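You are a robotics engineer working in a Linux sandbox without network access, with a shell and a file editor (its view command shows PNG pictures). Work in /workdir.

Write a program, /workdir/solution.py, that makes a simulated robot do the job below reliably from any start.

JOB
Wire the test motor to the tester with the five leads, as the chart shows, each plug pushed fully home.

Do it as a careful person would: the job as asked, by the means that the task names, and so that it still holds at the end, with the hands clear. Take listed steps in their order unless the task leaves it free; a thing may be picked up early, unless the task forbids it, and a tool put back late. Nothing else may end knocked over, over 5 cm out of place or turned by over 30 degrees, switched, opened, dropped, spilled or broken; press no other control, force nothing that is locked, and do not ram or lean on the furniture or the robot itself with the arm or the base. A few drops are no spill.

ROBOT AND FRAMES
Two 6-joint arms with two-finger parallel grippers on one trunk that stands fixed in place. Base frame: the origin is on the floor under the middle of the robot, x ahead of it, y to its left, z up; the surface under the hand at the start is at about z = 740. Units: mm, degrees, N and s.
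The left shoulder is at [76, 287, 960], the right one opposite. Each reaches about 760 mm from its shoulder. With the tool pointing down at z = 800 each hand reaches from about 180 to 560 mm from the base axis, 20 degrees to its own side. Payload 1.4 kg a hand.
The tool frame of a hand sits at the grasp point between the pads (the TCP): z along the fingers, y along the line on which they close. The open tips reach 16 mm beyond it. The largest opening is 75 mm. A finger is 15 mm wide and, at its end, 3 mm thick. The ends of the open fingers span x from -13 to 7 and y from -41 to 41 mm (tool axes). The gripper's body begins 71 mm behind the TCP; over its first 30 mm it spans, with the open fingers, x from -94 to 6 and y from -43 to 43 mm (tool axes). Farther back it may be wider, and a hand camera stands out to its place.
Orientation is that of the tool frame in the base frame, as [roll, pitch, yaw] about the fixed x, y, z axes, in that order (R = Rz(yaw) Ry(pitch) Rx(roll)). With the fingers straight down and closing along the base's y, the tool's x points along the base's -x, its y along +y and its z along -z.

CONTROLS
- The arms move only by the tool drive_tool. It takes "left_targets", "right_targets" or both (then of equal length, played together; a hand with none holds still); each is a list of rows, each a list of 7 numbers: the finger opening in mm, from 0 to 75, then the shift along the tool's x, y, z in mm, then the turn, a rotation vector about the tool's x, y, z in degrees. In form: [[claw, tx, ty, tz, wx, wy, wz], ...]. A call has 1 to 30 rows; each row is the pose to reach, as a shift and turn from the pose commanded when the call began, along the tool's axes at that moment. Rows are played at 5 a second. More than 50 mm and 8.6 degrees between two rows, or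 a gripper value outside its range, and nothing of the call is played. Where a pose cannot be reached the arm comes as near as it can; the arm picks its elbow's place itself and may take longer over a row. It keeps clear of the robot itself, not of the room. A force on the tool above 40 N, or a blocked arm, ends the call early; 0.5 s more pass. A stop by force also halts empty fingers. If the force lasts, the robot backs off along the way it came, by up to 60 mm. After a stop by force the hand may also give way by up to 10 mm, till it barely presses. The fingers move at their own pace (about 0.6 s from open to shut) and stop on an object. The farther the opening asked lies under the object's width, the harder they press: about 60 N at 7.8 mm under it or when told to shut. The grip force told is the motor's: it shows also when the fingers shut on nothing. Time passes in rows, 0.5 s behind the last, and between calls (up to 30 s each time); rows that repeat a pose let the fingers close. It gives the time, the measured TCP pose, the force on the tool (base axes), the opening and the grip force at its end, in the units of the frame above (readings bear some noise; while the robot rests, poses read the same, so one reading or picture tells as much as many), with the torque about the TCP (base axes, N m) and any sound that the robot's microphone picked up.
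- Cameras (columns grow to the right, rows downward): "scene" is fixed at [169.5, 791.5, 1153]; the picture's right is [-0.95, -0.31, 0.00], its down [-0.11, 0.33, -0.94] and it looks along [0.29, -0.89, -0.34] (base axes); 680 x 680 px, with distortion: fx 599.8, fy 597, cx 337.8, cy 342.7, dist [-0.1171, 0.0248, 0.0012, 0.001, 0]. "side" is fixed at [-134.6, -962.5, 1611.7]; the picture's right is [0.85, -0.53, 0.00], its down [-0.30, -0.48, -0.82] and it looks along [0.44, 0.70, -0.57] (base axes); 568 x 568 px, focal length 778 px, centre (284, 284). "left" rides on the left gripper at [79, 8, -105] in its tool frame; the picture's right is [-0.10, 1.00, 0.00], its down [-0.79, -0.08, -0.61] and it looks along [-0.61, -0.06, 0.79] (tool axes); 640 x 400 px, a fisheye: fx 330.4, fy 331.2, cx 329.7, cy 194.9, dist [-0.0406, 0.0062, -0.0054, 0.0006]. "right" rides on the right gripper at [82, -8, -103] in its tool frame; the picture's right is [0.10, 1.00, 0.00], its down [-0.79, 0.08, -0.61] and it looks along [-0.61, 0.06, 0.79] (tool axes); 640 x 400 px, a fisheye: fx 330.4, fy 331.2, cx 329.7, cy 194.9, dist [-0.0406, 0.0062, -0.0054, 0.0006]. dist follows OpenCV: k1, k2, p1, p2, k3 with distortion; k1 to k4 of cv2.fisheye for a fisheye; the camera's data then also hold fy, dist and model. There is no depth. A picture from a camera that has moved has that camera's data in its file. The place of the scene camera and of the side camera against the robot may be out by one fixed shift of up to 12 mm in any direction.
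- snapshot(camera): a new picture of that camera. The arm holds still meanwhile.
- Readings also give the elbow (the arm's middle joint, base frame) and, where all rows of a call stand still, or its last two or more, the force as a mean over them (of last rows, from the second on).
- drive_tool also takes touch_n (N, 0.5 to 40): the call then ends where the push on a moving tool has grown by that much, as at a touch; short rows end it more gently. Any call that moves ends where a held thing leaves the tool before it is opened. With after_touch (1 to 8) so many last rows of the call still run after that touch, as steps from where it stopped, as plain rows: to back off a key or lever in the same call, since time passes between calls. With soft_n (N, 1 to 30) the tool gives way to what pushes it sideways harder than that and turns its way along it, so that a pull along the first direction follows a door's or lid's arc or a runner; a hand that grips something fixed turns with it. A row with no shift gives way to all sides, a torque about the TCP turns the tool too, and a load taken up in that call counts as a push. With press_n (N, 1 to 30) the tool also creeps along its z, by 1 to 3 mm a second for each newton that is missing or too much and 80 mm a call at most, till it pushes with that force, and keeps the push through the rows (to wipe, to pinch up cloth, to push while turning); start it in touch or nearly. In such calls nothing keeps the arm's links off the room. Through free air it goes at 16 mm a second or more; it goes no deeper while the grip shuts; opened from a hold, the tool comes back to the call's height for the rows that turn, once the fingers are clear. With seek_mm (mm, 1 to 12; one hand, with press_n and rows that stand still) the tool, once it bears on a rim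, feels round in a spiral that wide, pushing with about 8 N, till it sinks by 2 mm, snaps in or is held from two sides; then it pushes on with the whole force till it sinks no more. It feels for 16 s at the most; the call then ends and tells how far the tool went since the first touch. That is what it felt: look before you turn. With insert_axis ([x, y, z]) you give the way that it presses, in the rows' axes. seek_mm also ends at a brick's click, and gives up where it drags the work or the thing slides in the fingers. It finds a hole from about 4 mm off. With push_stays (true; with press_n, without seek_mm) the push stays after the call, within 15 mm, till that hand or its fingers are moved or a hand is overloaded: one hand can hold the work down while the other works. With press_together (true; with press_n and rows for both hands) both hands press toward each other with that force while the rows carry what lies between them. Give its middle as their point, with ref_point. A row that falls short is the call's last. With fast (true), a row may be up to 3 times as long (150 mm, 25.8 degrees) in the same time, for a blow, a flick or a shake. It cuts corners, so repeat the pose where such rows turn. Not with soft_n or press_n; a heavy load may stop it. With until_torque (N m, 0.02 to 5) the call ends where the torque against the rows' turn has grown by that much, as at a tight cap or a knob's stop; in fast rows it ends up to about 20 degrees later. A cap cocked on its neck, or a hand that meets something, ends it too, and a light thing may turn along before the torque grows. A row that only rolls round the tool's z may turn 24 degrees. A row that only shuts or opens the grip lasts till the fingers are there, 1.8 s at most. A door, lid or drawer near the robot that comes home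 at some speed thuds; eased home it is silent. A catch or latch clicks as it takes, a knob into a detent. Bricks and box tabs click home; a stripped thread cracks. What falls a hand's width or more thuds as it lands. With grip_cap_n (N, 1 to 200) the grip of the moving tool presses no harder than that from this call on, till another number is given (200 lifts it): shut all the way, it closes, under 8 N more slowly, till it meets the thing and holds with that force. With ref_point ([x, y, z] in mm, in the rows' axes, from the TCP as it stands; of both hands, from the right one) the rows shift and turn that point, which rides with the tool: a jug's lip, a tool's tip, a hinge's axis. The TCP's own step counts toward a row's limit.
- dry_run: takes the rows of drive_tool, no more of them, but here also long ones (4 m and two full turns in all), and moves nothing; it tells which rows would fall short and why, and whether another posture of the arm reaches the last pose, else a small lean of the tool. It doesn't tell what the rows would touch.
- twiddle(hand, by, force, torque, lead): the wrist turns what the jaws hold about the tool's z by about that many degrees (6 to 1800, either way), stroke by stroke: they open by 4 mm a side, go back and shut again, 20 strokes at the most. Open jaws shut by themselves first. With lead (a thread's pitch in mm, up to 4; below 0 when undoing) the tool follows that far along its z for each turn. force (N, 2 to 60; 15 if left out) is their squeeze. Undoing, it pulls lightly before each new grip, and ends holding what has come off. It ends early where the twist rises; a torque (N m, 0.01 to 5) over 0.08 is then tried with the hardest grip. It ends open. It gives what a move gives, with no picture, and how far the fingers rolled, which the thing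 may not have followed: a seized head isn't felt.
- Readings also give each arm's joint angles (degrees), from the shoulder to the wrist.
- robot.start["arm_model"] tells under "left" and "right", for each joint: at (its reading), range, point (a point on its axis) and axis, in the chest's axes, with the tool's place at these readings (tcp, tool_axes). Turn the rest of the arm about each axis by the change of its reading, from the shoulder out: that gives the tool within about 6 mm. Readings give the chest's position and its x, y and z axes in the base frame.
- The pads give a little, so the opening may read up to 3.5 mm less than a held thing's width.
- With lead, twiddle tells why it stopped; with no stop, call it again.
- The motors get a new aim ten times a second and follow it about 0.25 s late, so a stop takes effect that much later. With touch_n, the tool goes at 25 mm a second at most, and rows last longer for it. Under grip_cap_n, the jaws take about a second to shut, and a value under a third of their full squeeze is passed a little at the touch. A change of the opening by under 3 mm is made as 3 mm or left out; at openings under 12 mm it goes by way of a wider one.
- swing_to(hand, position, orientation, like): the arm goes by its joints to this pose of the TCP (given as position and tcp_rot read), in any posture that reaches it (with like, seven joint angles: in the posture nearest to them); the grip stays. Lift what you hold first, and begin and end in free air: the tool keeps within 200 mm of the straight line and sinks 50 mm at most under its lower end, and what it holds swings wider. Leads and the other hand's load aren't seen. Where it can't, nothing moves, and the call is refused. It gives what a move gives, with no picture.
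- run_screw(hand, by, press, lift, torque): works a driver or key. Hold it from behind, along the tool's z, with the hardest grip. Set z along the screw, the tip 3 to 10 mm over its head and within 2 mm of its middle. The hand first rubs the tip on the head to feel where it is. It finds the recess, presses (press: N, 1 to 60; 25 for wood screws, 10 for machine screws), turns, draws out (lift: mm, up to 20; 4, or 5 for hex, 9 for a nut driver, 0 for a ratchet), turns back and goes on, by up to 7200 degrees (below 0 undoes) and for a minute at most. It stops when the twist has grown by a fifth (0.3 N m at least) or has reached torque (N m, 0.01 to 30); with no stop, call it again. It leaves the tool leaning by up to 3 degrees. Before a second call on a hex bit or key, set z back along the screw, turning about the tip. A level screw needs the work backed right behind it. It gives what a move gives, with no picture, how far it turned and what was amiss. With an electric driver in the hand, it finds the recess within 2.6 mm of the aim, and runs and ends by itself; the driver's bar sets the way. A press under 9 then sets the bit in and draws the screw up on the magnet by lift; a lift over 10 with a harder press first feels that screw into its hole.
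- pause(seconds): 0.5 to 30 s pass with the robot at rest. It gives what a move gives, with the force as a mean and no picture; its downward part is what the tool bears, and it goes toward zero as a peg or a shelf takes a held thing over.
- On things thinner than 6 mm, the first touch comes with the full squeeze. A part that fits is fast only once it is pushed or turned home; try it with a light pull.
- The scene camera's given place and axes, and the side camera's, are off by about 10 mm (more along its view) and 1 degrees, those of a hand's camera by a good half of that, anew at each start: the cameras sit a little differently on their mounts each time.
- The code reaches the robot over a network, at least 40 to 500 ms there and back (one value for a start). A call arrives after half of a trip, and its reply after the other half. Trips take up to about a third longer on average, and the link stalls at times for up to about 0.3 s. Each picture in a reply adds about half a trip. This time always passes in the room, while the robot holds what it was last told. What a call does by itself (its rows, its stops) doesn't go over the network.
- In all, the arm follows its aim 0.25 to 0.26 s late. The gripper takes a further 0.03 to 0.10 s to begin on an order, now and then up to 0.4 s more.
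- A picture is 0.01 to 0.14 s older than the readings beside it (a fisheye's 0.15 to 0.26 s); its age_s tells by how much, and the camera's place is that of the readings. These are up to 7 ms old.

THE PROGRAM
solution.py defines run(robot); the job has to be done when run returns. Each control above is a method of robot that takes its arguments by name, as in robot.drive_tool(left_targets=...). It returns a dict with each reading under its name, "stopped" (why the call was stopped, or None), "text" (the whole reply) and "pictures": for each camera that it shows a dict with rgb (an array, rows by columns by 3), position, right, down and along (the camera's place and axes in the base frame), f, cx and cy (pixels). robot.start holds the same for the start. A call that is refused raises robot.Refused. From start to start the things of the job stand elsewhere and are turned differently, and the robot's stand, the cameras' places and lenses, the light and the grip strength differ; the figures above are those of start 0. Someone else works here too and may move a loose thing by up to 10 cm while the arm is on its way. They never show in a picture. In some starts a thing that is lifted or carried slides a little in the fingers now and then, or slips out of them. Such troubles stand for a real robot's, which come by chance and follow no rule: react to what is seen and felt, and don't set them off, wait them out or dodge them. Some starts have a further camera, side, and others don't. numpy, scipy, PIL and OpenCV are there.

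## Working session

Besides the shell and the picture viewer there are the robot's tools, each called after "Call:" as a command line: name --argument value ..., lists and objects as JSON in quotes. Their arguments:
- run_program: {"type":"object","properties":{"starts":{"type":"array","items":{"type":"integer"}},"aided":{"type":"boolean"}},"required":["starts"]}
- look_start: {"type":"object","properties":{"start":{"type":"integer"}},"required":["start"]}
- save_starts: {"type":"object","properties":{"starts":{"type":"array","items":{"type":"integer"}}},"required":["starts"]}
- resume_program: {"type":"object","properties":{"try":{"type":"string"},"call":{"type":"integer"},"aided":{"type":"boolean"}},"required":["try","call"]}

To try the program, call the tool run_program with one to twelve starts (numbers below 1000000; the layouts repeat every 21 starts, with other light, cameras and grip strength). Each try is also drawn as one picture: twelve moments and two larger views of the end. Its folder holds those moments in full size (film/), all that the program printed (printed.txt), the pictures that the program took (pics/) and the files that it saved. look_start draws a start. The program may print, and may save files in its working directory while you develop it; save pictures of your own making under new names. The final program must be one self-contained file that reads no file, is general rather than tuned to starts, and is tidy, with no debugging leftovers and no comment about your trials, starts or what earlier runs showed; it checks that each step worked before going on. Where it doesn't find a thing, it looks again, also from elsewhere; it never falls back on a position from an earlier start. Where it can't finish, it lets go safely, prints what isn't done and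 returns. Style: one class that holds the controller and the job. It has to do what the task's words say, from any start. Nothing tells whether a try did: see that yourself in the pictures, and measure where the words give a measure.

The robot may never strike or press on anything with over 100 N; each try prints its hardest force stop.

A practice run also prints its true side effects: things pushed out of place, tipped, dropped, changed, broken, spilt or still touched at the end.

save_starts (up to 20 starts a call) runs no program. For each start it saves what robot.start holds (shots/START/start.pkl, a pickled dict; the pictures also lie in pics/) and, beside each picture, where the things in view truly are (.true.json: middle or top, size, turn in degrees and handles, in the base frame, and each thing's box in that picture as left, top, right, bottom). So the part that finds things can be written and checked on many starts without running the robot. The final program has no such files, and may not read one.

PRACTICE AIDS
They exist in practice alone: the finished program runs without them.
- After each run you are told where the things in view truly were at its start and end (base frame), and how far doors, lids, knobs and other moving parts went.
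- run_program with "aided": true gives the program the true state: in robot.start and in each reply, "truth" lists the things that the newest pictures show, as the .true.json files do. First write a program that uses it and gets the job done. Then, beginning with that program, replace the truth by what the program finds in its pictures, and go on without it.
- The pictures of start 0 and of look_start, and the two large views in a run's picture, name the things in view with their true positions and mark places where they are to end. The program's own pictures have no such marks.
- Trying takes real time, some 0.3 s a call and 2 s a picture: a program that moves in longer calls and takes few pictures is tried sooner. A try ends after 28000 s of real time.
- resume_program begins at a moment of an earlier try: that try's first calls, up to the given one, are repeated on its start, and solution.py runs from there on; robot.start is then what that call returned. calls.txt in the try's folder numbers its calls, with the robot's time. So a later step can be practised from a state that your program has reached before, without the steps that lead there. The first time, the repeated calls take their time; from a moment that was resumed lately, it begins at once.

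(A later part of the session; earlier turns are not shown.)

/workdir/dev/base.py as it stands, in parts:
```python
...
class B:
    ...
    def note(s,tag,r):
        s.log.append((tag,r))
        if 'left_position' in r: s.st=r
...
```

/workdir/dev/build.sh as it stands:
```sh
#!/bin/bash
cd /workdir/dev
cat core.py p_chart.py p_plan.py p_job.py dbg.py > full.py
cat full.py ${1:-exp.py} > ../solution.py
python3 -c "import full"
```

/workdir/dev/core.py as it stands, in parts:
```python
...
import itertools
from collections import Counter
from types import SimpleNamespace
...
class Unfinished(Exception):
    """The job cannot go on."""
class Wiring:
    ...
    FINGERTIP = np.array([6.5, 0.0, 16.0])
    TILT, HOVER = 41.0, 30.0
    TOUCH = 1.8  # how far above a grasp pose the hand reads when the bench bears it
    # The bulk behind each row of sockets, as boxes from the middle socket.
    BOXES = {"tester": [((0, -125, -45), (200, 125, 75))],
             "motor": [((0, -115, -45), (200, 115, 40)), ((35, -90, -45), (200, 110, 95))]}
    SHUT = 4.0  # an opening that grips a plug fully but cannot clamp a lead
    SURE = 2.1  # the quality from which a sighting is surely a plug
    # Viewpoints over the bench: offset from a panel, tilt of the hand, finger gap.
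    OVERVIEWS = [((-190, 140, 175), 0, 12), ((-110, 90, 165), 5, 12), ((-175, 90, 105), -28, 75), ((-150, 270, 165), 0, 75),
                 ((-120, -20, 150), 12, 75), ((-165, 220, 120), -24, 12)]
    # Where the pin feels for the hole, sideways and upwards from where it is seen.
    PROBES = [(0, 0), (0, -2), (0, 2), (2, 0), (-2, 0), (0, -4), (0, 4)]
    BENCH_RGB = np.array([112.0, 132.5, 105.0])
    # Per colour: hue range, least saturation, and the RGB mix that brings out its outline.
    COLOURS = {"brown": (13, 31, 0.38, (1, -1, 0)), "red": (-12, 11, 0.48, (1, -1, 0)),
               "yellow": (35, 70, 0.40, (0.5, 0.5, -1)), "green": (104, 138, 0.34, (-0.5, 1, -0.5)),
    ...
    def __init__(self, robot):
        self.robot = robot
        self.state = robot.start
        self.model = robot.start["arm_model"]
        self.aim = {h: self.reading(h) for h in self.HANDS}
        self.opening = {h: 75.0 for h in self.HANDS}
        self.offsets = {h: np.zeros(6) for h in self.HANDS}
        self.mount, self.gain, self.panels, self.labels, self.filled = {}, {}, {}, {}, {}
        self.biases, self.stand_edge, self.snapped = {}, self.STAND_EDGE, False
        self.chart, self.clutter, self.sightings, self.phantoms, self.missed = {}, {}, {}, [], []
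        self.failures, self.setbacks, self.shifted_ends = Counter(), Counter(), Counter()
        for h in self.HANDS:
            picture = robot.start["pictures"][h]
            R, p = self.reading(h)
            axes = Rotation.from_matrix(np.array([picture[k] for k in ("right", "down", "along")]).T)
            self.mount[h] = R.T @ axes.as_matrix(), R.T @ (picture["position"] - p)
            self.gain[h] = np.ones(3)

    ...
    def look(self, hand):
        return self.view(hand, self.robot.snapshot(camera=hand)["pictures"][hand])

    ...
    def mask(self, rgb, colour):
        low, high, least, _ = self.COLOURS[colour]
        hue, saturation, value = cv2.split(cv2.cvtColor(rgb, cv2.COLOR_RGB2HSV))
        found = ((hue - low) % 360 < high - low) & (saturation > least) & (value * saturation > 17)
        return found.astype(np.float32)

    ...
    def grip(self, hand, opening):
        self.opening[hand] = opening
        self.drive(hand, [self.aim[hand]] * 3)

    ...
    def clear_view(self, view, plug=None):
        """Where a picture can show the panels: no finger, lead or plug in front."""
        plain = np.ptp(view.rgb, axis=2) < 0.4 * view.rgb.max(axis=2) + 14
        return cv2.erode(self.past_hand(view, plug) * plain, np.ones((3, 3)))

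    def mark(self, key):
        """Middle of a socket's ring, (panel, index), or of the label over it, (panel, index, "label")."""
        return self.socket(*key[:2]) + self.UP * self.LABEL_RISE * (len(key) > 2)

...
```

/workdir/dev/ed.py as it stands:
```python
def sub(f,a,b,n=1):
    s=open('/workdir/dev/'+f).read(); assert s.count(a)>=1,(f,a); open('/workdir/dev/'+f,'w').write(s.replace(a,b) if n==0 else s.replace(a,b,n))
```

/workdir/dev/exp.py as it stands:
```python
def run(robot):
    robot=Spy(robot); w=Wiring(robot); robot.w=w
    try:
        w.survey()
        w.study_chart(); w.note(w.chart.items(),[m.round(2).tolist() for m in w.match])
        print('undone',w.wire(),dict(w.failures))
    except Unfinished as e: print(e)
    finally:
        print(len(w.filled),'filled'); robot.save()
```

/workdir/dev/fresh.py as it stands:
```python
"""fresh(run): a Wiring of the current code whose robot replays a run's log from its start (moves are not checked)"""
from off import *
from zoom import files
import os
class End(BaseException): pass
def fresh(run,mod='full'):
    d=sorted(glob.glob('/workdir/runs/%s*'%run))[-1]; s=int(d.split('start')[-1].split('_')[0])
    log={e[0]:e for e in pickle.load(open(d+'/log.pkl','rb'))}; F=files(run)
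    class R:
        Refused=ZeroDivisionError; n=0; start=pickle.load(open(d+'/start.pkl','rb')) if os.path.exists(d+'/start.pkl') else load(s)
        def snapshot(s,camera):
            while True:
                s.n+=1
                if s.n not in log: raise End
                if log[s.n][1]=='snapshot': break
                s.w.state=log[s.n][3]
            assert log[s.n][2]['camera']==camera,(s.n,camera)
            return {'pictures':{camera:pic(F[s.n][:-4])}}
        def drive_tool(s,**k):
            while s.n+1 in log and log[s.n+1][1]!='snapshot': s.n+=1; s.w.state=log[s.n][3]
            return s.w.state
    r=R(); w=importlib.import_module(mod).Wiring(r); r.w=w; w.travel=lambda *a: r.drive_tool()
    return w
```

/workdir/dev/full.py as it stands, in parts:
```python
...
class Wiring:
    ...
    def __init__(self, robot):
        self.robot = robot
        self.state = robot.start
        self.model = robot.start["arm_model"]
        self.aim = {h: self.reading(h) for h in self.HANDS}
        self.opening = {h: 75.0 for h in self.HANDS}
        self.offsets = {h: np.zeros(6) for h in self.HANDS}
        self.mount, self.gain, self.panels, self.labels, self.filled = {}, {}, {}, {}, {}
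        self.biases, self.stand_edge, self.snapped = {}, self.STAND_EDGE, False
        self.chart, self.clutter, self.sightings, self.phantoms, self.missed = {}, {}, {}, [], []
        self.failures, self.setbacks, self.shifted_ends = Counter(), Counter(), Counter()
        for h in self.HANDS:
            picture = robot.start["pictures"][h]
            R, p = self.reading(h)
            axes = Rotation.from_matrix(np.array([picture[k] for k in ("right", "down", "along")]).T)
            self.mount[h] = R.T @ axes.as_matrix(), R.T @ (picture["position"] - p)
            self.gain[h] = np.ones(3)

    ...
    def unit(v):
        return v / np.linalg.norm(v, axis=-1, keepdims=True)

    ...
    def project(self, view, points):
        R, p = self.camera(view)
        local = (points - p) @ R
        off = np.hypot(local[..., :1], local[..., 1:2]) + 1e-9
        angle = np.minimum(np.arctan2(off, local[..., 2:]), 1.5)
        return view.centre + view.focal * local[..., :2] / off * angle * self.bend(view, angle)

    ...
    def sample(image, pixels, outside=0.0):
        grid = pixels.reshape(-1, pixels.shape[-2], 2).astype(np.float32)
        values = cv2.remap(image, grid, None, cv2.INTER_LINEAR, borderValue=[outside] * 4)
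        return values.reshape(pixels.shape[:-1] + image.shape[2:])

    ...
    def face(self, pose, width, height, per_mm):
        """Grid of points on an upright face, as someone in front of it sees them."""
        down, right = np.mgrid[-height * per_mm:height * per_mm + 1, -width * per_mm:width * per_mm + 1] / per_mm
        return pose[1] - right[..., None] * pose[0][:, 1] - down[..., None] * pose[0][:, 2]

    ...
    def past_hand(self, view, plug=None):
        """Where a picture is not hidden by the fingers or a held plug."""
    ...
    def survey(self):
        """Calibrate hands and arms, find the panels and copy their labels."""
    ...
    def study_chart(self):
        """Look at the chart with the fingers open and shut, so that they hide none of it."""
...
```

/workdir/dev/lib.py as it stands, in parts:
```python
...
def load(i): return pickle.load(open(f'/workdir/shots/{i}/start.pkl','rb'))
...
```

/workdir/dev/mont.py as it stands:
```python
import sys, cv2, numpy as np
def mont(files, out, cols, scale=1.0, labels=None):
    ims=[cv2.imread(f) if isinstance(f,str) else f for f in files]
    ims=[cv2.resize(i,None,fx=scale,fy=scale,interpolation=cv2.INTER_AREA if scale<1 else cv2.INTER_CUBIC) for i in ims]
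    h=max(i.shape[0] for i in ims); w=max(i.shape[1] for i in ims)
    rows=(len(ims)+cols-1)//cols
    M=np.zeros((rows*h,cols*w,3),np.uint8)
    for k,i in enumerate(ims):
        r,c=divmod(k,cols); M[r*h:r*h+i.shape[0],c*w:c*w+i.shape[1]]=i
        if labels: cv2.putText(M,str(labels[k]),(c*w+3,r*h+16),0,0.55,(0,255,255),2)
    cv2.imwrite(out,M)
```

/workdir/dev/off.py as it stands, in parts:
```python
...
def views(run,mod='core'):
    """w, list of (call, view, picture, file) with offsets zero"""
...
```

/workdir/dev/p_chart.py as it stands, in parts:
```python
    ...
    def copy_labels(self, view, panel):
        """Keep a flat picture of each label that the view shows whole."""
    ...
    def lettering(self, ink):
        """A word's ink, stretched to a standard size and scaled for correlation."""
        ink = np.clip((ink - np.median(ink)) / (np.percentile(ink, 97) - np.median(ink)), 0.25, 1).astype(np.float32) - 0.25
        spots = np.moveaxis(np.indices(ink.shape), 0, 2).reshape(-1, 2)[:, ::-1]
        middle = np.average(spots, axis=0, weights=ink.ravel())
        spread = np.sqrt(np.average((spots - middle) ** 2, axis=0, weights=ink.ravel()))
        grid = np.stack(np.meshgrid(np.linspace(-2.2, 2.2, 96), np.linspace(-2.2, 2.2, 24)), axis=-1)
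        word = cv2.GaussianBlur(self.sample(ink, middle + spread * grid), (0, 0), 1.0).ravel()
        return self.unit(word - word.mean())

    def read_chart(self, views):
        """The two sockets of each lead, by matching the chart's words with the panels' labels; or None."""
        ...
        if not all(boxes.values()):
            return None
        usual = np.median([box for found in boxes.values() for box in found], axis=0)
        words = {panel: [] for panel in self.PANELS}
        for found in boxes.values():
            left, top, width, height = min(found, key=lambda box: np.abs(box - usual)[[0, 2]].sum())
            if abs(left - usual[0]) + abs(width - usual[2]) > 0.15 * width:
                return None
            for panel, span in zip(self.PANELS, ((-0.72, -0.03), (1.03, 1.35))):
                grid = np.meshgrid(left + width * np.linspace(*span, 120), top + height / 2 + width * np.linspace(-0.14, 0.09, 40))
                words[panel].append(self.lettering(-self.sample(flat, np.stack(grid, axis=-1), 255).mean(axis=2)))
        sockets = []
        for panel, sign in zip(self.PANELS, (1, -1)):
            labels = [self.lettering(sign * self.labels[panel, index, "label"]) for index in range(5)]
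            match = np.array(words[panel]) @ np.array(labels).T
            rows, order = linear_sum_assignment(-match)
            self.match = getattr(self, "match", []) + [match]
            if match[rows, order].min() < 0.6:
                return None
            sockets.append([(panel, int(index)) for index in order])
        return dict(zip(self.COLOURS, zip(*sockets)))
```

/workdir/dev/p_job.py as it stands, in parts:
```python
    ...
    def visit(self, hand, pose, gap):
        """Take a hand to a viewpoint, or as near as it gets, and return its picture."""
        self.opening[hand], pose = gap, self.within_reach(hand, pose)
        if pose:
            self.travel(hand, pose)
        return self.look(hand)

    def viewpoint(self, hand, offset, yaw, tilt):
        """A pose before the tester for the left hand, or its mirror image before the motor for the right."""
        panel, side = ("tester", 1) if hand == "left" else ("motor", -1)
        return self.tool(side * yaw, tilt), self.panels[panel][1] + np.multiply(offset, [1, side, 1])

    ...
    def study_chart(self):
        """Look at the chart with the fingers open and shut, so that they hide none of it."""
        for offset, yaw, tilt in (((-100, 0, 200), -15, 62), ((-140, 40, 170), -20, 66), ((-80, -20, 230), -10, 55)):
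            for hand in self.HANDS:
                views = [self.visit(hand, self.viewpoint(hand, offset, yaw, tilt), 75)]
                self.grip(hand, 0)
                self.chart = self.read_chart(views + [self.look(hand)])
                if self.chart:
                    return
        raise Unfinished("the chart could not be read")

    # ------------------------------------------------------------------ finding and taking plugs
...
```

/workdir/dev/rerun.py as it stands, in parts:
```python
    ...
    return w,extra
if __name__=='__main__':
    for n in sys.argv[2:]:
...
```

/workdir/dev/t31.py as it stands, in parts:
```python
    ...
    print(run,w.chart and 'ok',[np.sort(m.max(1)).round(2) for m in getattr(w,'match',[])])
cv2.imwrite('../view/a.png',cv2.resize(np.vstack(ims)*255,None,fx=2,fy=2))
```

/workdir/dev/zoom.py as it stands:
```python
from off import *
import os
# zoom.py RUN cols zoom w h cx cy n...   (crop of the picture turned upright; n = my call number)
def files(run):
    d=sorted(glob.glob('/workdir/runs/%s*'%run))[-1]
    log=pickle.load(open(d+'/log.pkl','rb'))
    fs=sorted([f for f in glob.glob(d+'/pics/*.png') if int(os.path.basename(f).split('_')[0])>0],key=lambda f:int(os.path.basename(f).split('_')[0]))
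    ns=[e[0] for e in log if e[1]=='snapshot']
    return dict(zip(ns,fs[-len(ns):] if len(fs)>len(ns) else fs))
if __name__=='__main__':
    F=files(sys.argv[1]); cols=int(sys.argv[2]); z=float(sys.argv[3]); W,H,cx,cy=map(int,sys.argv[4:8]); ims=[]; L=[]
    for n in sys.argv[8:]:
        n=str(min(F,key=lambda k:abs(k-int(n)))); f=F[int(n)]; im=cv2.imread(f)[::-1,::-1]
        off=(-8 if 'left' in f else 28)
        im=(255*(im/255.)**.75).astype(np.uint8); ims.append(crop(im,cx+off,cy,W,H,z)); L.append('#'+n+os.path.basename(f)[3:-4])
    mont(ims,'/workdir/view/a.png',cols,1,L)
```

View /workdir/view/a.png

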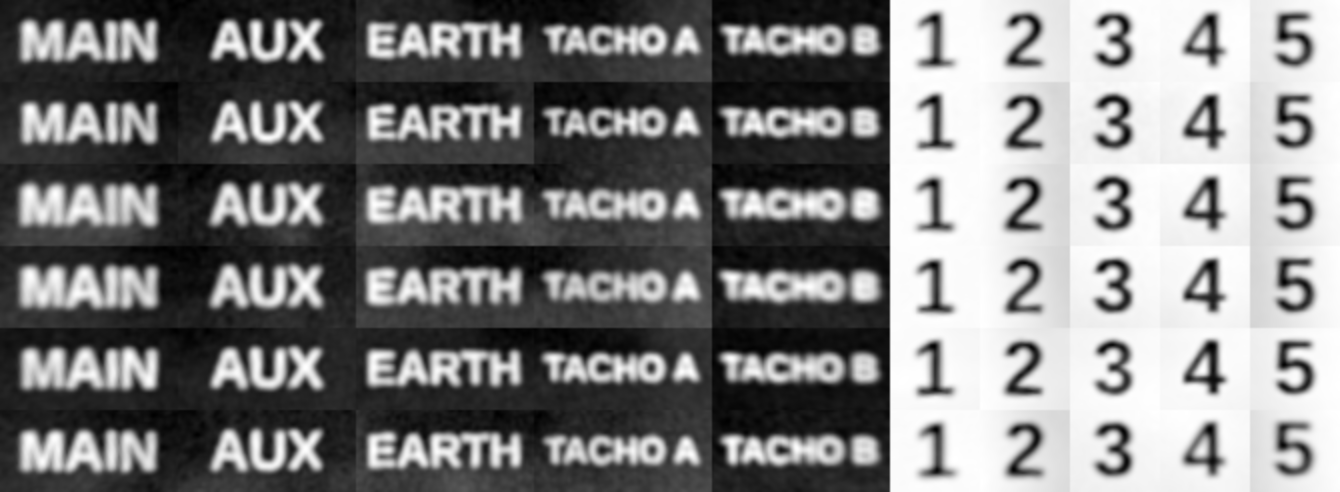

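```bash
cd /workdir/dev; cat > t32.py <<'E'
"""cache the views of survey/chart per run for offline label work"""
from fresh import *
import full
for run in sys.argv[1:]:
    f='../cks/chart_%s.pkl'%run
    w=fresh(run); store={'label_views':[], 'charts':[]}
    oc=w.copy_labels
    def cl(view,panel): store['label_views'].append((view,panel)); oc(view,panel)
    w.copy_labels=cl
    try: w.survey()
    except (End,Exception) as e: print(run,repr(e)); continue
    def rc(views): store['charts'].append(views); return None
    w.read_chart=rc
    try: w.study_chart()
    except (End,Exception) as e: pass
    d={k:v for k,v in w.__dict__.items() if k not in('robot',) and not callable(v)}
    d['state']={k:v for k,v in d['state'].items() if k!='pictures'}
    pickle.dump((d,store),open(f,'wb')); print(run,len(store['label_views']),len(store['charts']))
E
(timeout 570 python3 t32.py 029_start44 029_start33 029_start32 029_start41 029_start28 029_start22 029_start39 029_start40 2>&1 | tail -12 | cut -c1-200) & (timeout 570 python3 t32.py 028_start23 028_start24 028_start26 028_start27 028_start35 028_start37 026_start16 026_start2 026_start5 026_start7 2>&1 | tail -12| cut -c1-200); wait; du -sh ../cks
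```

```text
029_start44 10 6
029_start33 10 6
029_start32 10 1
029_start41 10 1
029_start28 10 1
029_start22 10 1
029_start39 10 1
029_start40 10 1
028_start23 10 1
028_start24 10 1
028_start26 10 1
028_start27 10 2
028_start35 10 1
028_start37 10 2
026_start16 10 1
026_start2 10 1
026_start5 10 1
026_start7 10 1
1.3G	../cks
```

```bash
cd /workdir/dev; df -h /workdir | tail -1; cat > t33.py <<'E'
from off import *
import full
def loadc(run):
    d,store=pickle.load(open('../cks/chart_%s.pkl'%run,'rb'))
    w=full.Wiring.__new__(full.Wiring); w.__dict__.update(d); return w,store
RUNS=[f.split('chart_')[1][:-4] for f in sorted(glob.glob('../cks/chart_*.pkl'))]
if __name__=='__main__':
    ims=[]
    for run in sys.argv[1:]:
        w,st=loadc(run); views=st['charts'][-1]
        middle = np.mean([p for _, p in w.panels.values()], axis=0) + [220, 0, 250]
        grid = w.face((np.eye(3), middle), 400, 220, 1)
        flat = np.full(grid.shape, 255, np.float32)
        for view in views[::-1]:
            pixels = w.project(view, grid)
            clear = w.sample(cv2.erode(w.past_hand(view), np.ones((9, 9))), pixels) > 0.99
            flat[clear] = w.sample(view.rgb, pixels)[clear]
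        im=np.ascontiguousarray(flat[:,100:700,::-1].clip(0,255).astype(np.uint8)); cv2.putText(im,run,(5,20),0,.6,(0,0,255),2); ims.append(im)
    cv2.imwrite('../view/a.png',np.vstack([np.hstack(ims[i:i+2]) for i in range(0,len(ims),2)]))
E
python3 t33.py 029_start28 026_start7 029_start22 028_start26
```

```text
/dev/vda        252G  5.3G   76G   7% /
```

View /workdir/view/a.png

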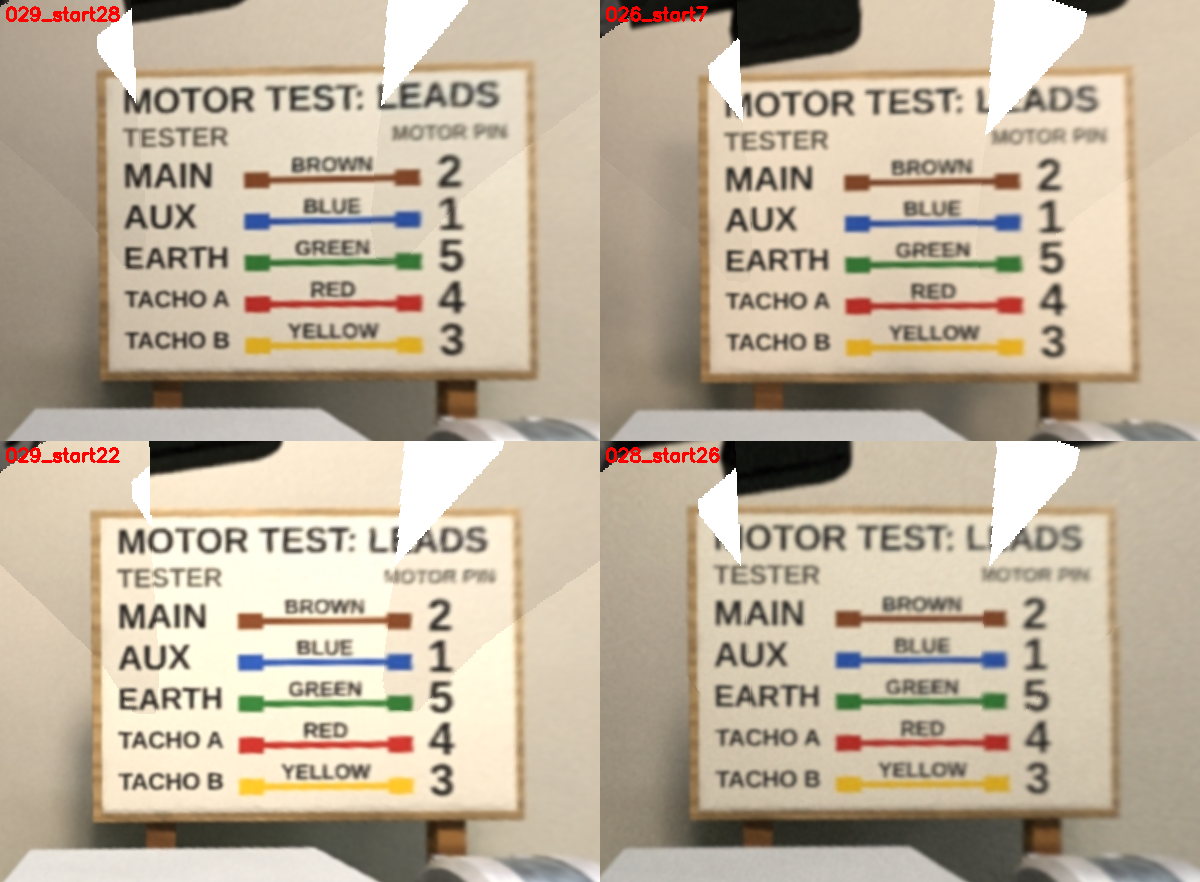

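```bash
cd /workdir/dev
python3 - <<'E'
from ed import sub
sub('p_chart.py','''        """A word's ink, stretched to a standard size and scaled for correlation."""
        ink = np.clip((ink - np.median(ink)) / (np.percentile(ink, 97) - np.median(ink)), 0.25, 1).astype(np.float32) - 0.25
        spots = np.moveaxis(np.indices(ink.shape), 0, 2).reshape(-1, 2)[:, ::-1]
        middle = np.average(spots, axis=0, weights=ink.ravel())
        spread = np.sqrt(np.average((spots - middle) ** 2, axis=0, weights=ink.ravel()))
        grid = np.stack(np.meshgrid(np.linspace(-2.2, 2.2, 96), np.linspace(-2.2, 2.2, 24)), axis=-1)
        word = cv2.GaussianBlur(self.sample(ink, middle + spread * grid), (0, 0), 1.0).ravel()
        return self.unit(word - word.mean())
''','''        """A word that stands out brightly from its ground, freed of light and shade and stretched to a standard size."""
        ink = cv2.morphologyEx(np.float32(ink), cv2.MORPH_TOPHAT, np.ones((25, 3)))
        ink = ink / np.maximum(cv2.blur(cv2.dilate(ink, np.ones((41, 21))), (11, 1)), 0.4 * ink.max() + 1e-6)
        left, top, width, height, area = cv2.connectedComponentsWithStats(np.uint8(ink > 0.55))[2][1:].T
        letters = (top > 0) & (top + height < len(ink)) & (height > 0.2 * len(ink))
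        if not letters.any():
            return np.zeros((32, 104), np.float32)
        spans = [(start[letters].min() - 0.5, (start + size)[letters].max() - 0.5) for start, size in ((left, width), (top, height))]
        grid = np.meshgrid(*(low + (high - low) * (np.arange(-6, size + 6) + 0.5) / size for (low, high), size in zip(spans, (92, 20))))
        return cv2.GaussianBlur(self.sample(ink, np.stack(grid, axis=-1)), (0, 0), 0.8)

    @staticmethod
    def resemblance(word, label):
        """How alike two words are, stretch by stretch, with the worst stretch counting as much as all others."""
        scores = [cv2.matchTemplate(word[:, x - 3:x + 23], label[3:-3, x:x + 20], cv2.TM_CCOEFF_NORMED).max() for x in range(3, 82, 6)]
        return (min(scores) + np.mean(scores)) / 2
''')
sub('p_chart.py','''            match = np.array(words[panel]) @ np.array(labels).T
''','''            match = np.array([[self.resemblance(word, label) for label in labels] for word in words[panel]])
            self.dbg = getattr(self, "dbg", []) + [(words[panel], labels)]
''')
E
cat > t34.py <<'E'
from t33 import *
ims=[]
WANT={'tester':[0,3,4,2,1],'motor':[1,3,2,4,0]}
for run in (sys.argv[1:] or RUNS):
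    w,st=loadc(run); w.labels={}
    for v,p in st['label_views']: w.copy_labels(v,p)
    for k,views in enumerate(st['charts']):
        w.match=[]; w.dbg=[]; c=w.read_chart(views); s=''
        for m,p in zip(w.match,w.PANELS):
            o=WANT[p]; good=m[range(5),o]
            mar=min(m[i,o[i]]+m[j,o[j]]-m[i,o[j]]-m[j,o[i]] for i in range(5) for j in range(i))
            s+=' %s min %.2f mar %.2f'%(p[0],good.min(),mar)
        print(run,k,'ok' if c else 'NONE',s)
        if k==0 and w.dbg and len(sys.argv)>1:
            ims.append(np.hstack([x for (a,b),p in zip(w.dbg,w.PANELS) for x in a]+[np.zeros((32,520))]*(2-len(w.dbg))))
            ims.append(np.hstack([b[i] for (a,b),p in zip(w.dbg,w.PANELS) for i in WANT[p]]+[np.zeros((32,520))]*(2-len(w.dbg))))
if ims: cv2.imwrite('../view/a.png',np.uint8(np.clip(cv2.resize(np.vstack(ims)*255,None,fx=1.3,fy=1.3),0,255)))
E
./build.sh; python3 t34.py
```

```text
026_start16 0 NONE  t min 0.88 mar 0.13 m min 0.19 mar 0.19
026_start2 0 NONE  t min 0.87 mar 0.08 m min 0.13 mar 0.13
026_start5 0 NONE  t min 0.88 mar 0.09 m min 0.00 mar 0.00
026_start7 0 NONE  t min 0.89 mar 0.12 m min 0.00 mar 0.00
028_start23 0 NONE  t min 0.88 mar 0.14 m min 0.13 mar 0.03
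028_start24 0 NONE  t min 0.90 mar 0.17 m min 0.00 mar 0.00
028_start26 0 NONE  t min 0.84 mar 0.05 m min 0.00 mar 0.00
028_start27 0 NONE 
028_start27 1 ok  t min 0.85 mar 0.06 m min 0.88 mar 0.63
028_start35 0 NONE  t min 0.84 mar 0.06 m min 0.18 mar 0.16
028_start37 0 NONE 
028_start37 1 NONE  t min 0.82 mar 0.06 m min 0.00 mar 0.00
029_start22 0 NONE  t min 0.88 mar 0.11 m min 0.22 mar 0.19
029_start28 0 NONE  t min 0.88 mar 0.14 m min 0.00 mar 0.00
029_start32 0 NONE  t min 0.84 mar 0.06 m min 0.14 mar 0.14
029_start33 0 ok  t min 0.91 mar 0.15 m min 0.88 mar 0.67
029_start33 1 NONE  t min 0.92 mar 0.14 m min 0.23 mar 0.23
029_start33 2 NONE  t min 0.92 mar 0.18 m min 0.00 mar 0.00
029_start33 3 NONE  t min 0.89 mar 0.15 m min 0.12 mar 0.06
029_start33 4 NONE  t min 0.89 mar 0.13 m min 0.18 mar 0.18
029_start33 5 NONE  t min 0.89 mar 0.13 m min 0.20 mar 0.20
029_start39 0 NONE  t min 0.90 mar 0.15 m min 0.00 mar 0.00
029_start40 0 NONE  t min 0.92 mar 0.14 m min 0.16 mar 0.09
029_start41 0 ok  t min 0.78 mar 0.19 m min 0.90 mar 0.71
029_start44 0 ok  t min 0.86 mar 0.12 m min 0.85 mar 0.60
029_start44 1 NONE  t min 0.47 mar 0.06
029_start44 2 ok  t min 0.83 mar 0.10 m min 0.77 mar 0.53
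029_start44 3 NONE  t min 0.85 mar 0.08 m min 0.15 mar 0.13
029_start44 4 NONE  t min 0.83 mar 0.10 m min 0.14 mar 0.03
029_start44 5 NONE  t min 0.88 mar 0.11 m min 0.15 mar 0.07
```

```bash
cd /workdir/dev; python3 t34.py 026_start5 028_start26 029_start32 028_start35 029_start44 029_start41 028_start23 >/dev/null
```

```text
(no output)
```

View /workdir/view/a.png

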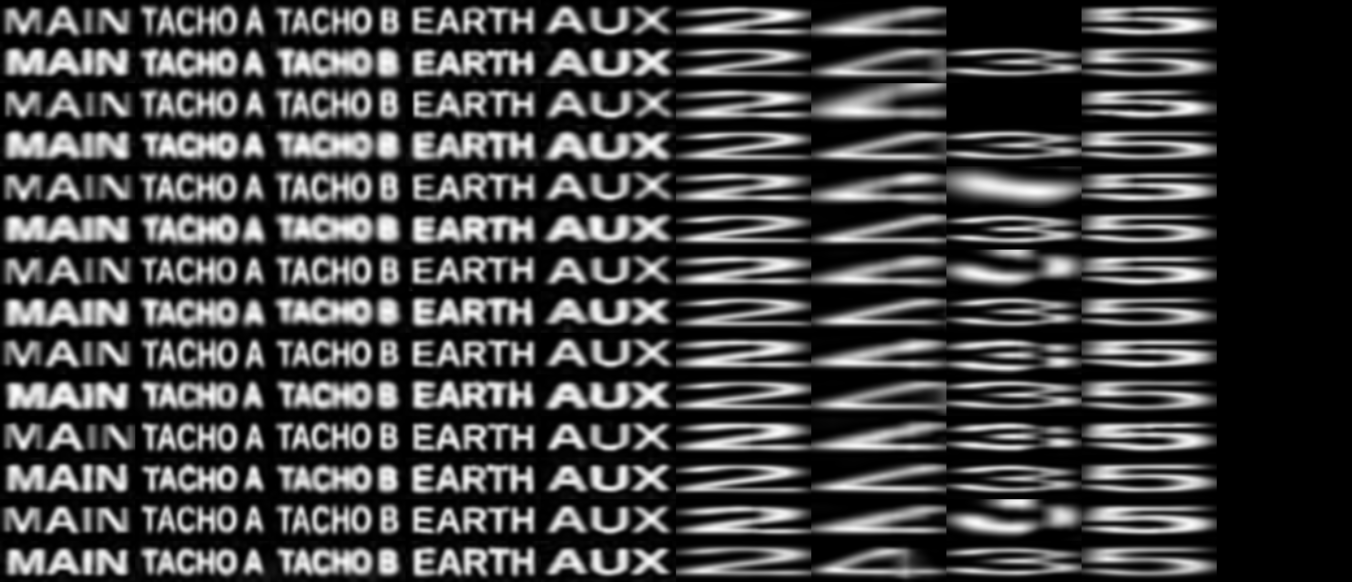

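```bash
cd /workdir/dev; python3 - <<'E'
from ed import sub
sub('p_chart.py','cv2.MORPH_TOPHAT, np.ones((25, 3)))','cv2.MORPH_TOPHAT, np.ones((15, 15)))')
sub('p_chart.py','''            for panel, span in zip(self.PANELS, ((-0.72, -0.03), (1.03, 1.35))):
                grid = np.meshgrid(left + width * np.linspace(*span, 120), top + height / 2 + width * np.linspace(-0.14, 0.09, 40))
''','''            for panel, span in zip(self.PANELS, ((-0.73, -0.03), (1.03, 1.35))):
                grid = np.meshgrid(left + width * np.arange(*span, 0.006), top + height / 2 + width * np.arange(-0.19, 0.13, 0.006))
''')
sub('p_chart.py','np.ones((41, 21))','np.ones((21, 21))')
E
./build.sh; cat > t35.py <<'E'
from t33 import *
WANT={'tester':[0,3,4,2,1],'motor':[1,3,2,4,0]}
D=[]
for run in RUNS:
    w,st=loadc(run); w.labels={}
    for v,p in st['label_views']: w.copy_labels(v,p)
    for k,views in enumerate(st['charts']):
        w.dbg=[]; w.resemblance=lambda a,b:1.0; w.read_chart(views)
        D+=[(run,k,p,a,[b[i] for i in WANT[p]]) for (a,b),p in zip(w.dbg,w.PANELS)]
pickle.dump(D,open('../cks/words.pkl','wb'))
E
python3 t35.py; cat > t36.py <<'E'
import pickle,cv2,numpy as np,itertools
D=pickle.load(open('../cks/words.pkl','rb'))
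def res(a,b,W,sx,sy,bl,mode):
    if bl: a=cv2.GaussianBlur(a,(0,0),bl)
    s=[cv2.matchTemplate(a[3-sy:29+sy,x-sx:x+W+sx],b[3:29,x:x+W],cv2.TM_CCOEFF_NORMED).max() for x in np.linspace(3,101-W,16).astype(int)]
    return min(s) if mode==0 else (min(s)+np.mean(s))/2
for W,sx,sy,bl in itertools.product((12,16,20),(1,2),(1,2),(0,1)):
    out={}
    for run,k,p,A,B in D:
        m=np.array([[res(a,b,W,sx,sy,bl,0) for b in B] for a in A])
        out.setdefault(p,[]).append((np.diag(m).min(),min(m[i,i]+m[j,j]-m[i,j]-m[j,i] for i in range(5) for j in range(i))))
    print(W,sx,sy,bl,*[(p[0],np.percentile(v,[0,10,50],axis=0).T.round(2).tolist()) for p,v in out.items()])
E
python3 t36.py
```

```text
12 1 1 0 ('t', [[0.03, 0.65, 0.83], [0.01, 0.15, 0.28]]) ('m', [[0.03, 0.74, 0.83], [0.65, 0.71, 0.78]])
12 1 1 1 ('t', [[0.02, 0.68, 0.85], [-0.01, 0.13, 0.26]]) ('m', [[0.01, 0.73, 0.79], [0.61, 0.67, 0.78]])
12 1 2 0 ('t', [[0.03, 0.65, 0.83], [0.01, 0.13, 0.28]]) ('m', [[0.03, 0.74, 0.83], [0.51, 0.69, 0.78]])
12 1 2 1 ('t', [[0.02, 0.68, 0.85], [-0.01, 0.13, 0.26]]) ('m', [[0.02, 0.73, 0.79], [0.46, 0.67, 0.77]])
12 2 1 0 ('t', [[0.1, 0.68, 0.83], [0.06, 0.15, 0.28]]) ('m', [[0.04, 0.74, 0.84], [0.68, 0.72, 0.79]])
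12 2 1 1 ('t', [[0.08, 0.72, 0.85], [0.04, 0.13, 0.26]]) ('m', [[0.02, 0.73, 0.81], [0.63, 0.69, 0.79]])
12 2 2 0 ('t', [[0.1, 0.68, 0.83], [0.06, 0.14, 0.27]]) ('m', [[0.05, 0.74, 0.84], [0.51, 0.71, 0.78]])
12 2 2 1 ('t', [[0.09, 0.72, 0.85], [0.05, 0.13, 0.26]]) ('m', [[0.03, 0.73, 0.81], [0.49, 0.69, 0.77]])
16 1 1 0 ('t', [[0.0, 0.73, 0.86], [0.02, 0.1, 0.23]]) ('m', [[0.04, 0.8, 0.84], [0.65, 0.69, 0.77]])
16 1 1 1 ('t', [[-0.0, 0.75, 0.88], [0.02, 0.07, 0.22]]) ('m', [[0.02, 0.77, 0.81], [0.62, 0.66, 0.77]])
16 1 2 0 ('t', [[0.0, 0.73, 0.86], [0.02, 0.09, 0.23]]) ('m', [[0.04, 0.8, 0.84], [0.48, 0.69, 0.77]])
16 1 2 1 ('t', [[-0.0, 0.75, 0.88], [0.02, 0.07, 0.21]]) ('m', [[0.02, 0.77, 0.81], [0.44, 0.66, 0.76]])
16 2 1 0 ('t', [[0.07, 0.76, 0.86], [-0.04, 0.09, 0.21]]) ('m', [[0.05, 0.81, 0.85], [0.68, 0.7, 0.77]])
16 2 1 1 ('t', [[0.06, 0.78, 0.88], [-0.05, 0.07, 0.2]]) ('m', [[0.03, 0.79, 0.82], [0.61, 0.68, 0.77]])
16 2 2 0 ('t', [[0.07, 0.76, 0.86], [-0.04, 0.08, 0.21]]) ('m', [[0.05, 0.81, 0.85], [0.45, 0.7, 0.77]])
16 2 2 1 ('t', [[0.06, 0.78, 0.88], [-0.05, 0.07, 0.19]]) ('m', [[0.03, 0.79, 0.82], [0.45, 0.68, 0.77]])
20 1 1 0 ('t', [[0.02, 0.76, 0.87], [0.02, 0.07, 0.21]]) ('m', [[0.06, 0.8, 0.85], [0.66, 0.69, 0.77]])
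20 1 1 1 ('t', [[0.04, 0.78, 0.89], [0.03, 0.06, 0.2]]) ('m', [[0.05, 0.78, 0.82], [0.61, 0.67, 0.76]])
20 1 2 0 ('t', [[0.02, 0.76, 0.87], [0.02, 0.07, 0.2]]) ('m', [[0.06, 0.8, 0.85], [0.45, 0.68, 0.77]])
20 1 2 1 ('t', [[0.04, 0.78, 0.89], [0.03, 0.06, 0.19]]) ('m', [[0.05, 0.78, 0.82], [0.42, 0.67, 0.76]])
20 2 1 0 ('t', [[0.09, 0.77, 0.87], [-0.05, 0.08, 0.19]]) ('m', [[0.07, 0.81, 0.86], [0.67, 0.69, 0.77]])
20 2 1 1 ('t', [[0.09, 0.8, 0.9], [-0.08, 0.07, 0.17]]) ('m', [[0.06, 0.8, 0.84], [0.6, 0.68, 0.77]])
20 2 2 0 ('t', [[0.11, 0.77, 0.87], [-0.07, 0.08, 0.18]]) ('m', [[0.07, 0.81, 0.86], [0.46, 0.69, 0.77]])
20 2 2 1 ('t', [[0.11, 0.8, 0.9], [-0.08, 0.07, 0.17]]) ('m', [[0.06, 0.8, 0.84], [0.44, 0.68, 0.76]])
```

```bash
cd /workdir/dev; python3 - <<'E'
from ed import sub
sub('p_chart.py','''        """How alike two words are, stretch by stretch, with the worst stretch counting as much as all others."""
        scores = [cv2.matchTemplate(word[:, x - 3:x + 23], label[3:-3, x:x + 20], cv2.TM_CCOEFF_NORMED).max() for x in range(3, 82, 6)]
        return (min(scores) + np.mean(scores)) / 2
''','''        """How alike two words are where they differ most, so that a single letter tells them apart."""
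        return min(cv2.matchTemplate(word[2:-2, x - 2:x + 14], label[3:-3, x:x + 12], cv2.TM_CCOEFF_NORMED).max()
                   for x in range(4, 89, 6))
''')
E
./build.sh; python3 t34.py | awk '{print}' | column -c 200;  python3 t34.py 029_start44 029_start41 028_start23 >/dev/null
```

```text
bash: column: command not found
```

```bash
cd /workdir/dev; python3 t34.py | paste - - 
```

```text
026_start16 0 ok  t min 0.88 mar 0.27 m min 0.83 mar 0.71	026_start2 0 ok  t min 0.83 mar 0.19 m min 0.85 mar 0.77
026_start5 0 ok  t min 0.65 mar 0.19 m min 0.83 mar 0.71	026_start7 0 ok  t min 0.80 mar 0.23 m min 0.87 mar 0.70
028_start23 0 ok  t min 0.84 mar 0.34 m min 0.86 mar 0.79	028_start24 0 ok  t min 0.85 mar 0.32 m min 0.81 mar 0.77
028_start26 0 ok  t min 0.78 mar 0.14 m min 0.85 mar 0.79	028_start27 0 NONE 
028_start27 1 ok  t min 0.78 mar 0.09 m min 0.92 mar 0.81	028_start35 0 ok  t min 0.84 mar 0.17 m min 0.87 mar 0.87
028_start37 0 NONE 	028_start37 1 NONE  t min 0.81 mar 0.07 m min 0.05 mar 0.82
029_start22 0 ok  t min 0.81 mar 0.23 m min 0.88 mar 0.82	029_start28 0 ok  t min 0.84 mar 0.25 m min 0.92 mar 0.79
029_start32 0 ok  t min 0.78 mar 0.17 m min 0.86 mar 0.72	029_start33 0 ok  t min 0.86 mar 0.25 m min 0.80 mar 0.84
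029_start33 1 ok  t min 0.89 mar 0.29 m min 0.79 mar 0.92	029_start33 2 ok  t min 0.88 mar 0.33 m min 0.79 mar 0.85
029_start33 3 NONE  t min 0.19 mar 0.24	029_start33 4 ok  t min 0.85 mar 0.26 m min 0.77 mar 0.81
029_start33 5 ok  t min 0.91 mar 0.25 m min 0.81 mar 0.77	029_start39 0 NONE  t min 0.85 mar 0.32 m min 0.03 mar 0.73
029_start40 0 ok  t min 0.88 mar 0.30 m min 0.86 mar 0.81	029_start41 0 ok  t min 0.87 mar 0.29 m min 0.88 mar 0.78
029_start44 0 ok  t min 0.80 mar 0.21 m min 0.81 mar 0.76	029_start44 1 NONE  t min 0.10 mar 0.13
029_start44 2 ok  t min 0.85 mar 0.16 m min 0.85 mar 0.83	029_start44 3 ok  t min 0.75 mar 0.19 m min 0.84 mar 0.84
029_start44 4 ok  t min 0.85 mar 0.28 m min 0.86 mar 0.76	029_start44 5 ok  t min 0.88 mar 0.23 m min 0.90 mar 0.86
```

```bash
cd /workdir/dev; python3 t33.py 029_start39 028_start37; cp ../view/a.png ../view/b.png; python3 t34.py 029_start39 >/dev/null; python3 -c "
import cv2,numpy as np
a=cv2.imread('../view/a.png');b=cv2.imread('../view/b.png');a=cv2.resize(a,(1200,a.shape[0]));cv2.imwrite('../view/a.png',np.vstack([a,b]))"
```

```text
(no output)
```

View /workdir/view/a.png

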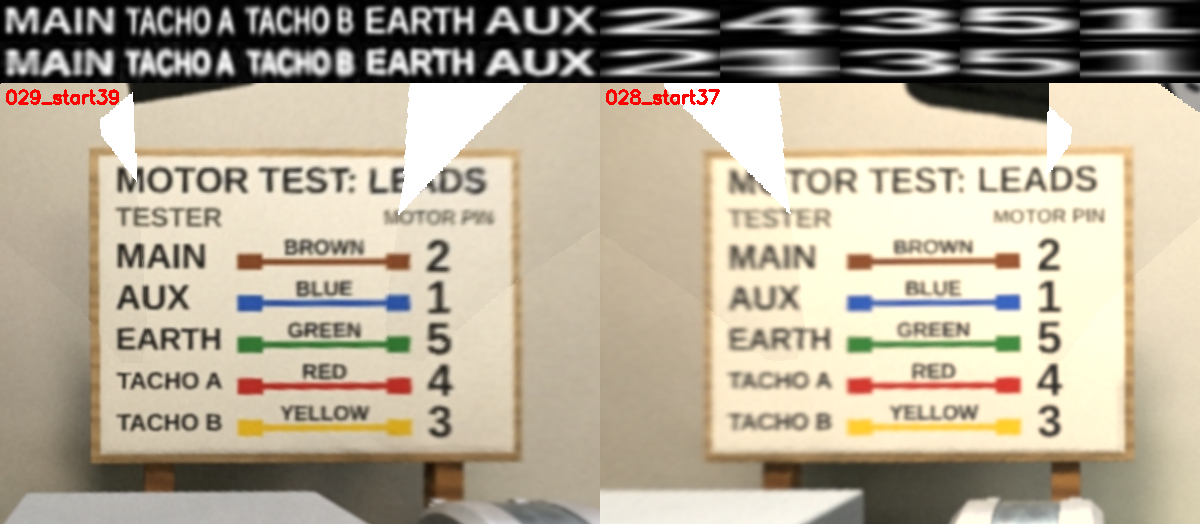

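```bash
cd /workdir/dev; cat > p_chart.py <<'E'

    # ------------------------------------------------------------------ labels and chart

    def copy_labels(self, view, panel):
        """Keep a flat picture of each label that the view shows whole as a landmark, and its lettering."""
        clear = self.clear_view(view)
        for index in range(5):
            key = panel, index, "label"
            pixels = self.project(view, self.face((self.panels[panel][0], self.mark(key)), self.LABEL_WIDTH[panel], 10, 2))
            if self.sample(clear, pixels).mean() > 0.85:
                flat = self.sample(view.grey, pixels)
                self.labels.setdefault(key, (flat - flat.min()) / np.ptp(flat))
                self.wording[panel, index].append(self.lettering(np.exp(flat) * (1 if panel == "tester" else -1)))

    def lettering(self, ink):
        """A word that stands out brightly from its ground, freed of light and shade and stretched to a standard size."""
        ink = cv2.morphologyEx(np.float32(ink), cv2.MORPH_TOPHAT, np.ones((15, 15)))
        ink = ink / np.maximum(cv2.blur(cv2.dilate(ink, np.ones((21, 21))), (11, 1)), 0.4 * ink.max() + 1e-6)
        left, top, width, height, _ = cv2.connectedComponentsWithStats(np.uint8(ink > 0.45))[2][1:].T
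        letters = (top > 0) & (top + height < len(ink)) & (height > 0.2 * len(ink))
        if not letters.any():
            return np.zeros((32, 104), np.float32)
        spans = [(start[letters].min() - 0.5, (start + size)[letters].max() - 0.5) for start, size in ((left, width), (top, height))]
        grid = np.meshgrid(*(low + (high - low) * (np.arange(-6, size + 6) + 0.5) / size for (low, high), size in zip(spans, (92, 20))))
        return cv2.GaussianBlur(self.sample(ink, np.stack(grid, axis=-1)), (0, 0), 0.8)

    @staticmethod
    def resemblance(word, label):
        """How alike two words are where they differ most, so that a single letter tells them apart."""
        return min(cv2.matchTemplate(word[2:-2, x - 2:x + 14], label[3:-3, x:x + 12], cv2.TM_CCOEFF_NORMED).max()
                   for x in range(4, 89, 6))

    def chart_words(self, views):
        """The words at both ends of each colour's bar on the chart, per panel; none if the bars do not show."""
        middle = np.mean([p for _, p in self.panels.values()], axis=0) + [220, 0, 250]
        grid = self.face((np.eye(3), middle), 400, 220, 1)
        flat = np.full(grid.shape, 255, np.float32)
        for view in views[::-1]:
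            pixels = self.project(view, grid)
            clear = self.sample(cv2.erode(self.past_hand(view), np.ones((9, 9))), pixels) > 0.99
            flat[clear] = self.sample(view.rgb, pixels)[clear]
        flat = flat / cv2.blur(cv2.dilate(flat, np.ones((31, 31))), (21, 21)) * 255
        bars = []
        for colour in self.COLOURS:
            stats = cv2.connectedComponentsWithStats(self.mask(flat, colour).astype(np.uint8))[2][1:]
            bars.append([box[:4] for box in stats if 90 < box[2] < 260 and 0.06 < box[3] / box[2] < 0.25])
        if not all(bars):
            return {}
        usual = np.median([box for found in bars for box in found], axis=0)
        words = {panel: [] for panel in self.PANELS}
        for found in bars:
            left, top, width, height = min(found, key=lambda box: np.abs(box - usual)[[0, 2]].sum())
            if abs(left - usual[0]) + abs(width - usual[2]) > 0.15 * width:
                return {}
            for panel, span in zip(self.PANELS, ((-0.73, -0.03), (1.03, 1.35))):
                grid = np.meshgrid(left + width * np.arange(*span, 0.006), top + height / 2 + width * np.arange(-0.19, 0.13, 0.006))
                words[panel].append(self.lettering(-self.sample(flat, np.stack(grid, axis=-1), 255).mean(axis=2)))
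        return words

    def chart_matches(self, views):
        """Per panel whose words are all legible on the chart: how well each colour's word matches each socket's label."""
        for panel, words in self.chart_words(views).items():
            match = np.array([[max(self.resemblance(word, label) for label in self.wording[panel, index]) for index in range(5)]
                              for word in words])
            if match[linear_sum_assignment(-match)].min() > 0.55:
                yield panel, match

    @staticmethod
    def paired(match):
        """The best socket for each colour, and by how much that beats any swap of two of them."""
        order = linear_sum_assignment(-match)[1]
        loss = match[range(5), order][:, None] - match[:, order]
        return order.tolist(), (loss + loss.T)[np.triu_indices(5, 1)].min()
E
python3 - <<'E'
from ed import sub
sub('p_job.py','''        """Look at the chart with the fingers open and shut, so that they hide none of it."""
        for offset, yaw, tilt in (((-100, 0, 200), -15, 62), ((-140, 40, 170), -20, 66), ((-80, -20, 230), -10, 55)):
            for hand in self.HANDS:
                views = [self.visit(hand, self.viewpoint(hand, offset, yaw, tilt), 75)]
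                self.grip(hand, 0)
                self.chart = self.read_chart(views + [self.look(hand)])
                if self.chart:
                    return
        raise Unfinished("the chart could not be read")
''','''        """Read the chart till no doubt is left, with the fingers open and shut so that they hide none of it."""
        evidence = {panel: np.zeros((5, 5)) for panel in self.PANELS}
        for (offset, yaw, tilt), hand in itertools.product(self.CHART_VIEWS, self.HANDS):
            views = [self.visit(hand, self.viewpoint(hand, offset, yaw, tilt), 75)]
            self.grip(hand, 0)
            for panel, match in self.chart_matches(views + [self.look(hand)]):
                evidence[panel] += match
            orders, margins = zip(*map(self.paired, evidence.values()))
            self.note("chart", orders, np.round(margins, 2).tolist())
            if min(margins) > 0.25:
                break
        if min(margins) < 0.05:
            raise Unfinished("the chart could not be read")
        self.chart = {colour: tuple(zip(self.PANELS, pair)) for colour, pair in zip(self.COLOURS, zip(*orders))}
''')
sub('core.py','''    # Viewpoints over the bench:''','''    # Viewpoints for the chart: offset from a panel, heading and tilt of the hand.
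    CHART_VIEWS = [((-100, 0, 200), -15, 62), ((-140, 40, 170), -20, 66), ((-80, -20, 230), -10, 55)]
    # Viewpoints over the bench:''')
sub('core.py','from collections import Counter','from collections import Counter, defaultdict')
sub('core.py','''        self.biases, self.stand_edge, self.snapped = {}, self.STAND_EDGE, False
''','''        self.wording, self.biases, self.stand_edge, self.snapped = defaultdict(list), {}, self.STAND_EDGE, False
''')
sub('exp.py','w.study_chart(); w.note(w.chart.items(),[m.round(2).tolist() for m in w.match])','w.study_chart()')
E
cat > t34.py <<'E'
from t33 import *
WANT={'tester':[0,3,4,2,1],'motor':[1,3,2,4,0]}
for run in (sys.argv[1:] or RUNS):
    w,st=loadc(run); w.labels={}; w.wording=full.defaultdict(list)
    for v,p in st['label_views']: w.copy_labels(v,p)
    for k,views in enumerate(st['charts']):
        s=''
        for p,m in w.chart_matches(views):
            o,mar=w.paired(m); s+=' %s %s min %.2f mar %.2f'%(p[0],'ok' if o==WANT[p] else 'WRONG',m[range(5),o].min(),mar)
        print(run[4:],k,s)
E
./build.sh; python3 t34.py | paste - -
```

```text
start16 0  t ok min 0.89 mar 0.30 m ok min 0.96 mar 0.80	start2 0  t ok min 0.88 mar 0.23 m ok min 0.94 mar 0.73
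start5 0  t ok min 0.90 mar 0.26 m ok min 0.96 mar 0.74	start7 0  t ok min 0.90 mar 0.27 m ok min 0.95 mar 0.65
start23 0  t ok min 0.90 mar 0.26 m ok min 0.95 mar 0.63	start24 0  t ok min 0.91 mar 0.33 m ok min 0.93 mar 0.66
start26 0  t ok min 0.85 mar 0.13 m ok min 0.95 mar 0.68	start27 0 
start27 1  t ok min 0.85 mar 0.16 m ok min 0.96 mar 0.72	start35 0  t ok min 0.85 mar 0.16 m ok min 0.95 mar 0.78
start37 0 	start37 1  t ok min 0.89 mar 0.11 m ok min 0.95 mar 0.78
start22 0  t ok min 0.87 mar 0.26 m ok min 0.95 mar 0.66	start28 0  t ok min 0.90 mar 0.27 m ok min 0.95 mar 0.72
start32 0  t ok min 0.86 mar 0.22 m ok min 0.96 mar 0.69	start33 0  t ok min 0.90 mar 0.29 m ok min 0.92 mar 0.74
start33 1  t ok min 0.94 mar 0.24 m ok min 0.91 mar 0.72	start33 2  t ok min 0.92 mar 0.34 m ok min 0.96 mar 0.69
start33 3  t ok min 0.88 mar 0.18 m ok min 0.91 mar 0.68	start33 4  t ok min 0.86 mar 0.31 m ok min 0.93 mar 0.70
start33 5  t ok min 0.93 mar 0.23 m ok min 0.84 mar 0.69	start39 0  t ok min 0.91 mar 0.34 m ok min 0.95 mar 0.77
start40 0  t ok min 0.90 mar 0.30 m ok min 0.96 mar 0.73	start41 0  t ok min 0.87 mar 0.33 m ok min 0.96 mar 0.79
start44 0  t ok min 0.89 mar 0.28 m ok min 0.95 mar 0.72	start44 1  t ok min 0.82 mar 0.07 m ok min 0.92 mar 0.69
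start44 2  t ok min 0.91 mar 0.17 m ok min 0.93 mar 0.70	start44 3  t ok min 0.84 mar 0.14 m ok min 0.93 mar 0.70
start44 4  t ok min 0.87 mar 0.28 m ok min 0.92 mar 0.72	start44 5  t ok min 0.90 mar 0.22 m ok min 0.92 mar 0.74
```

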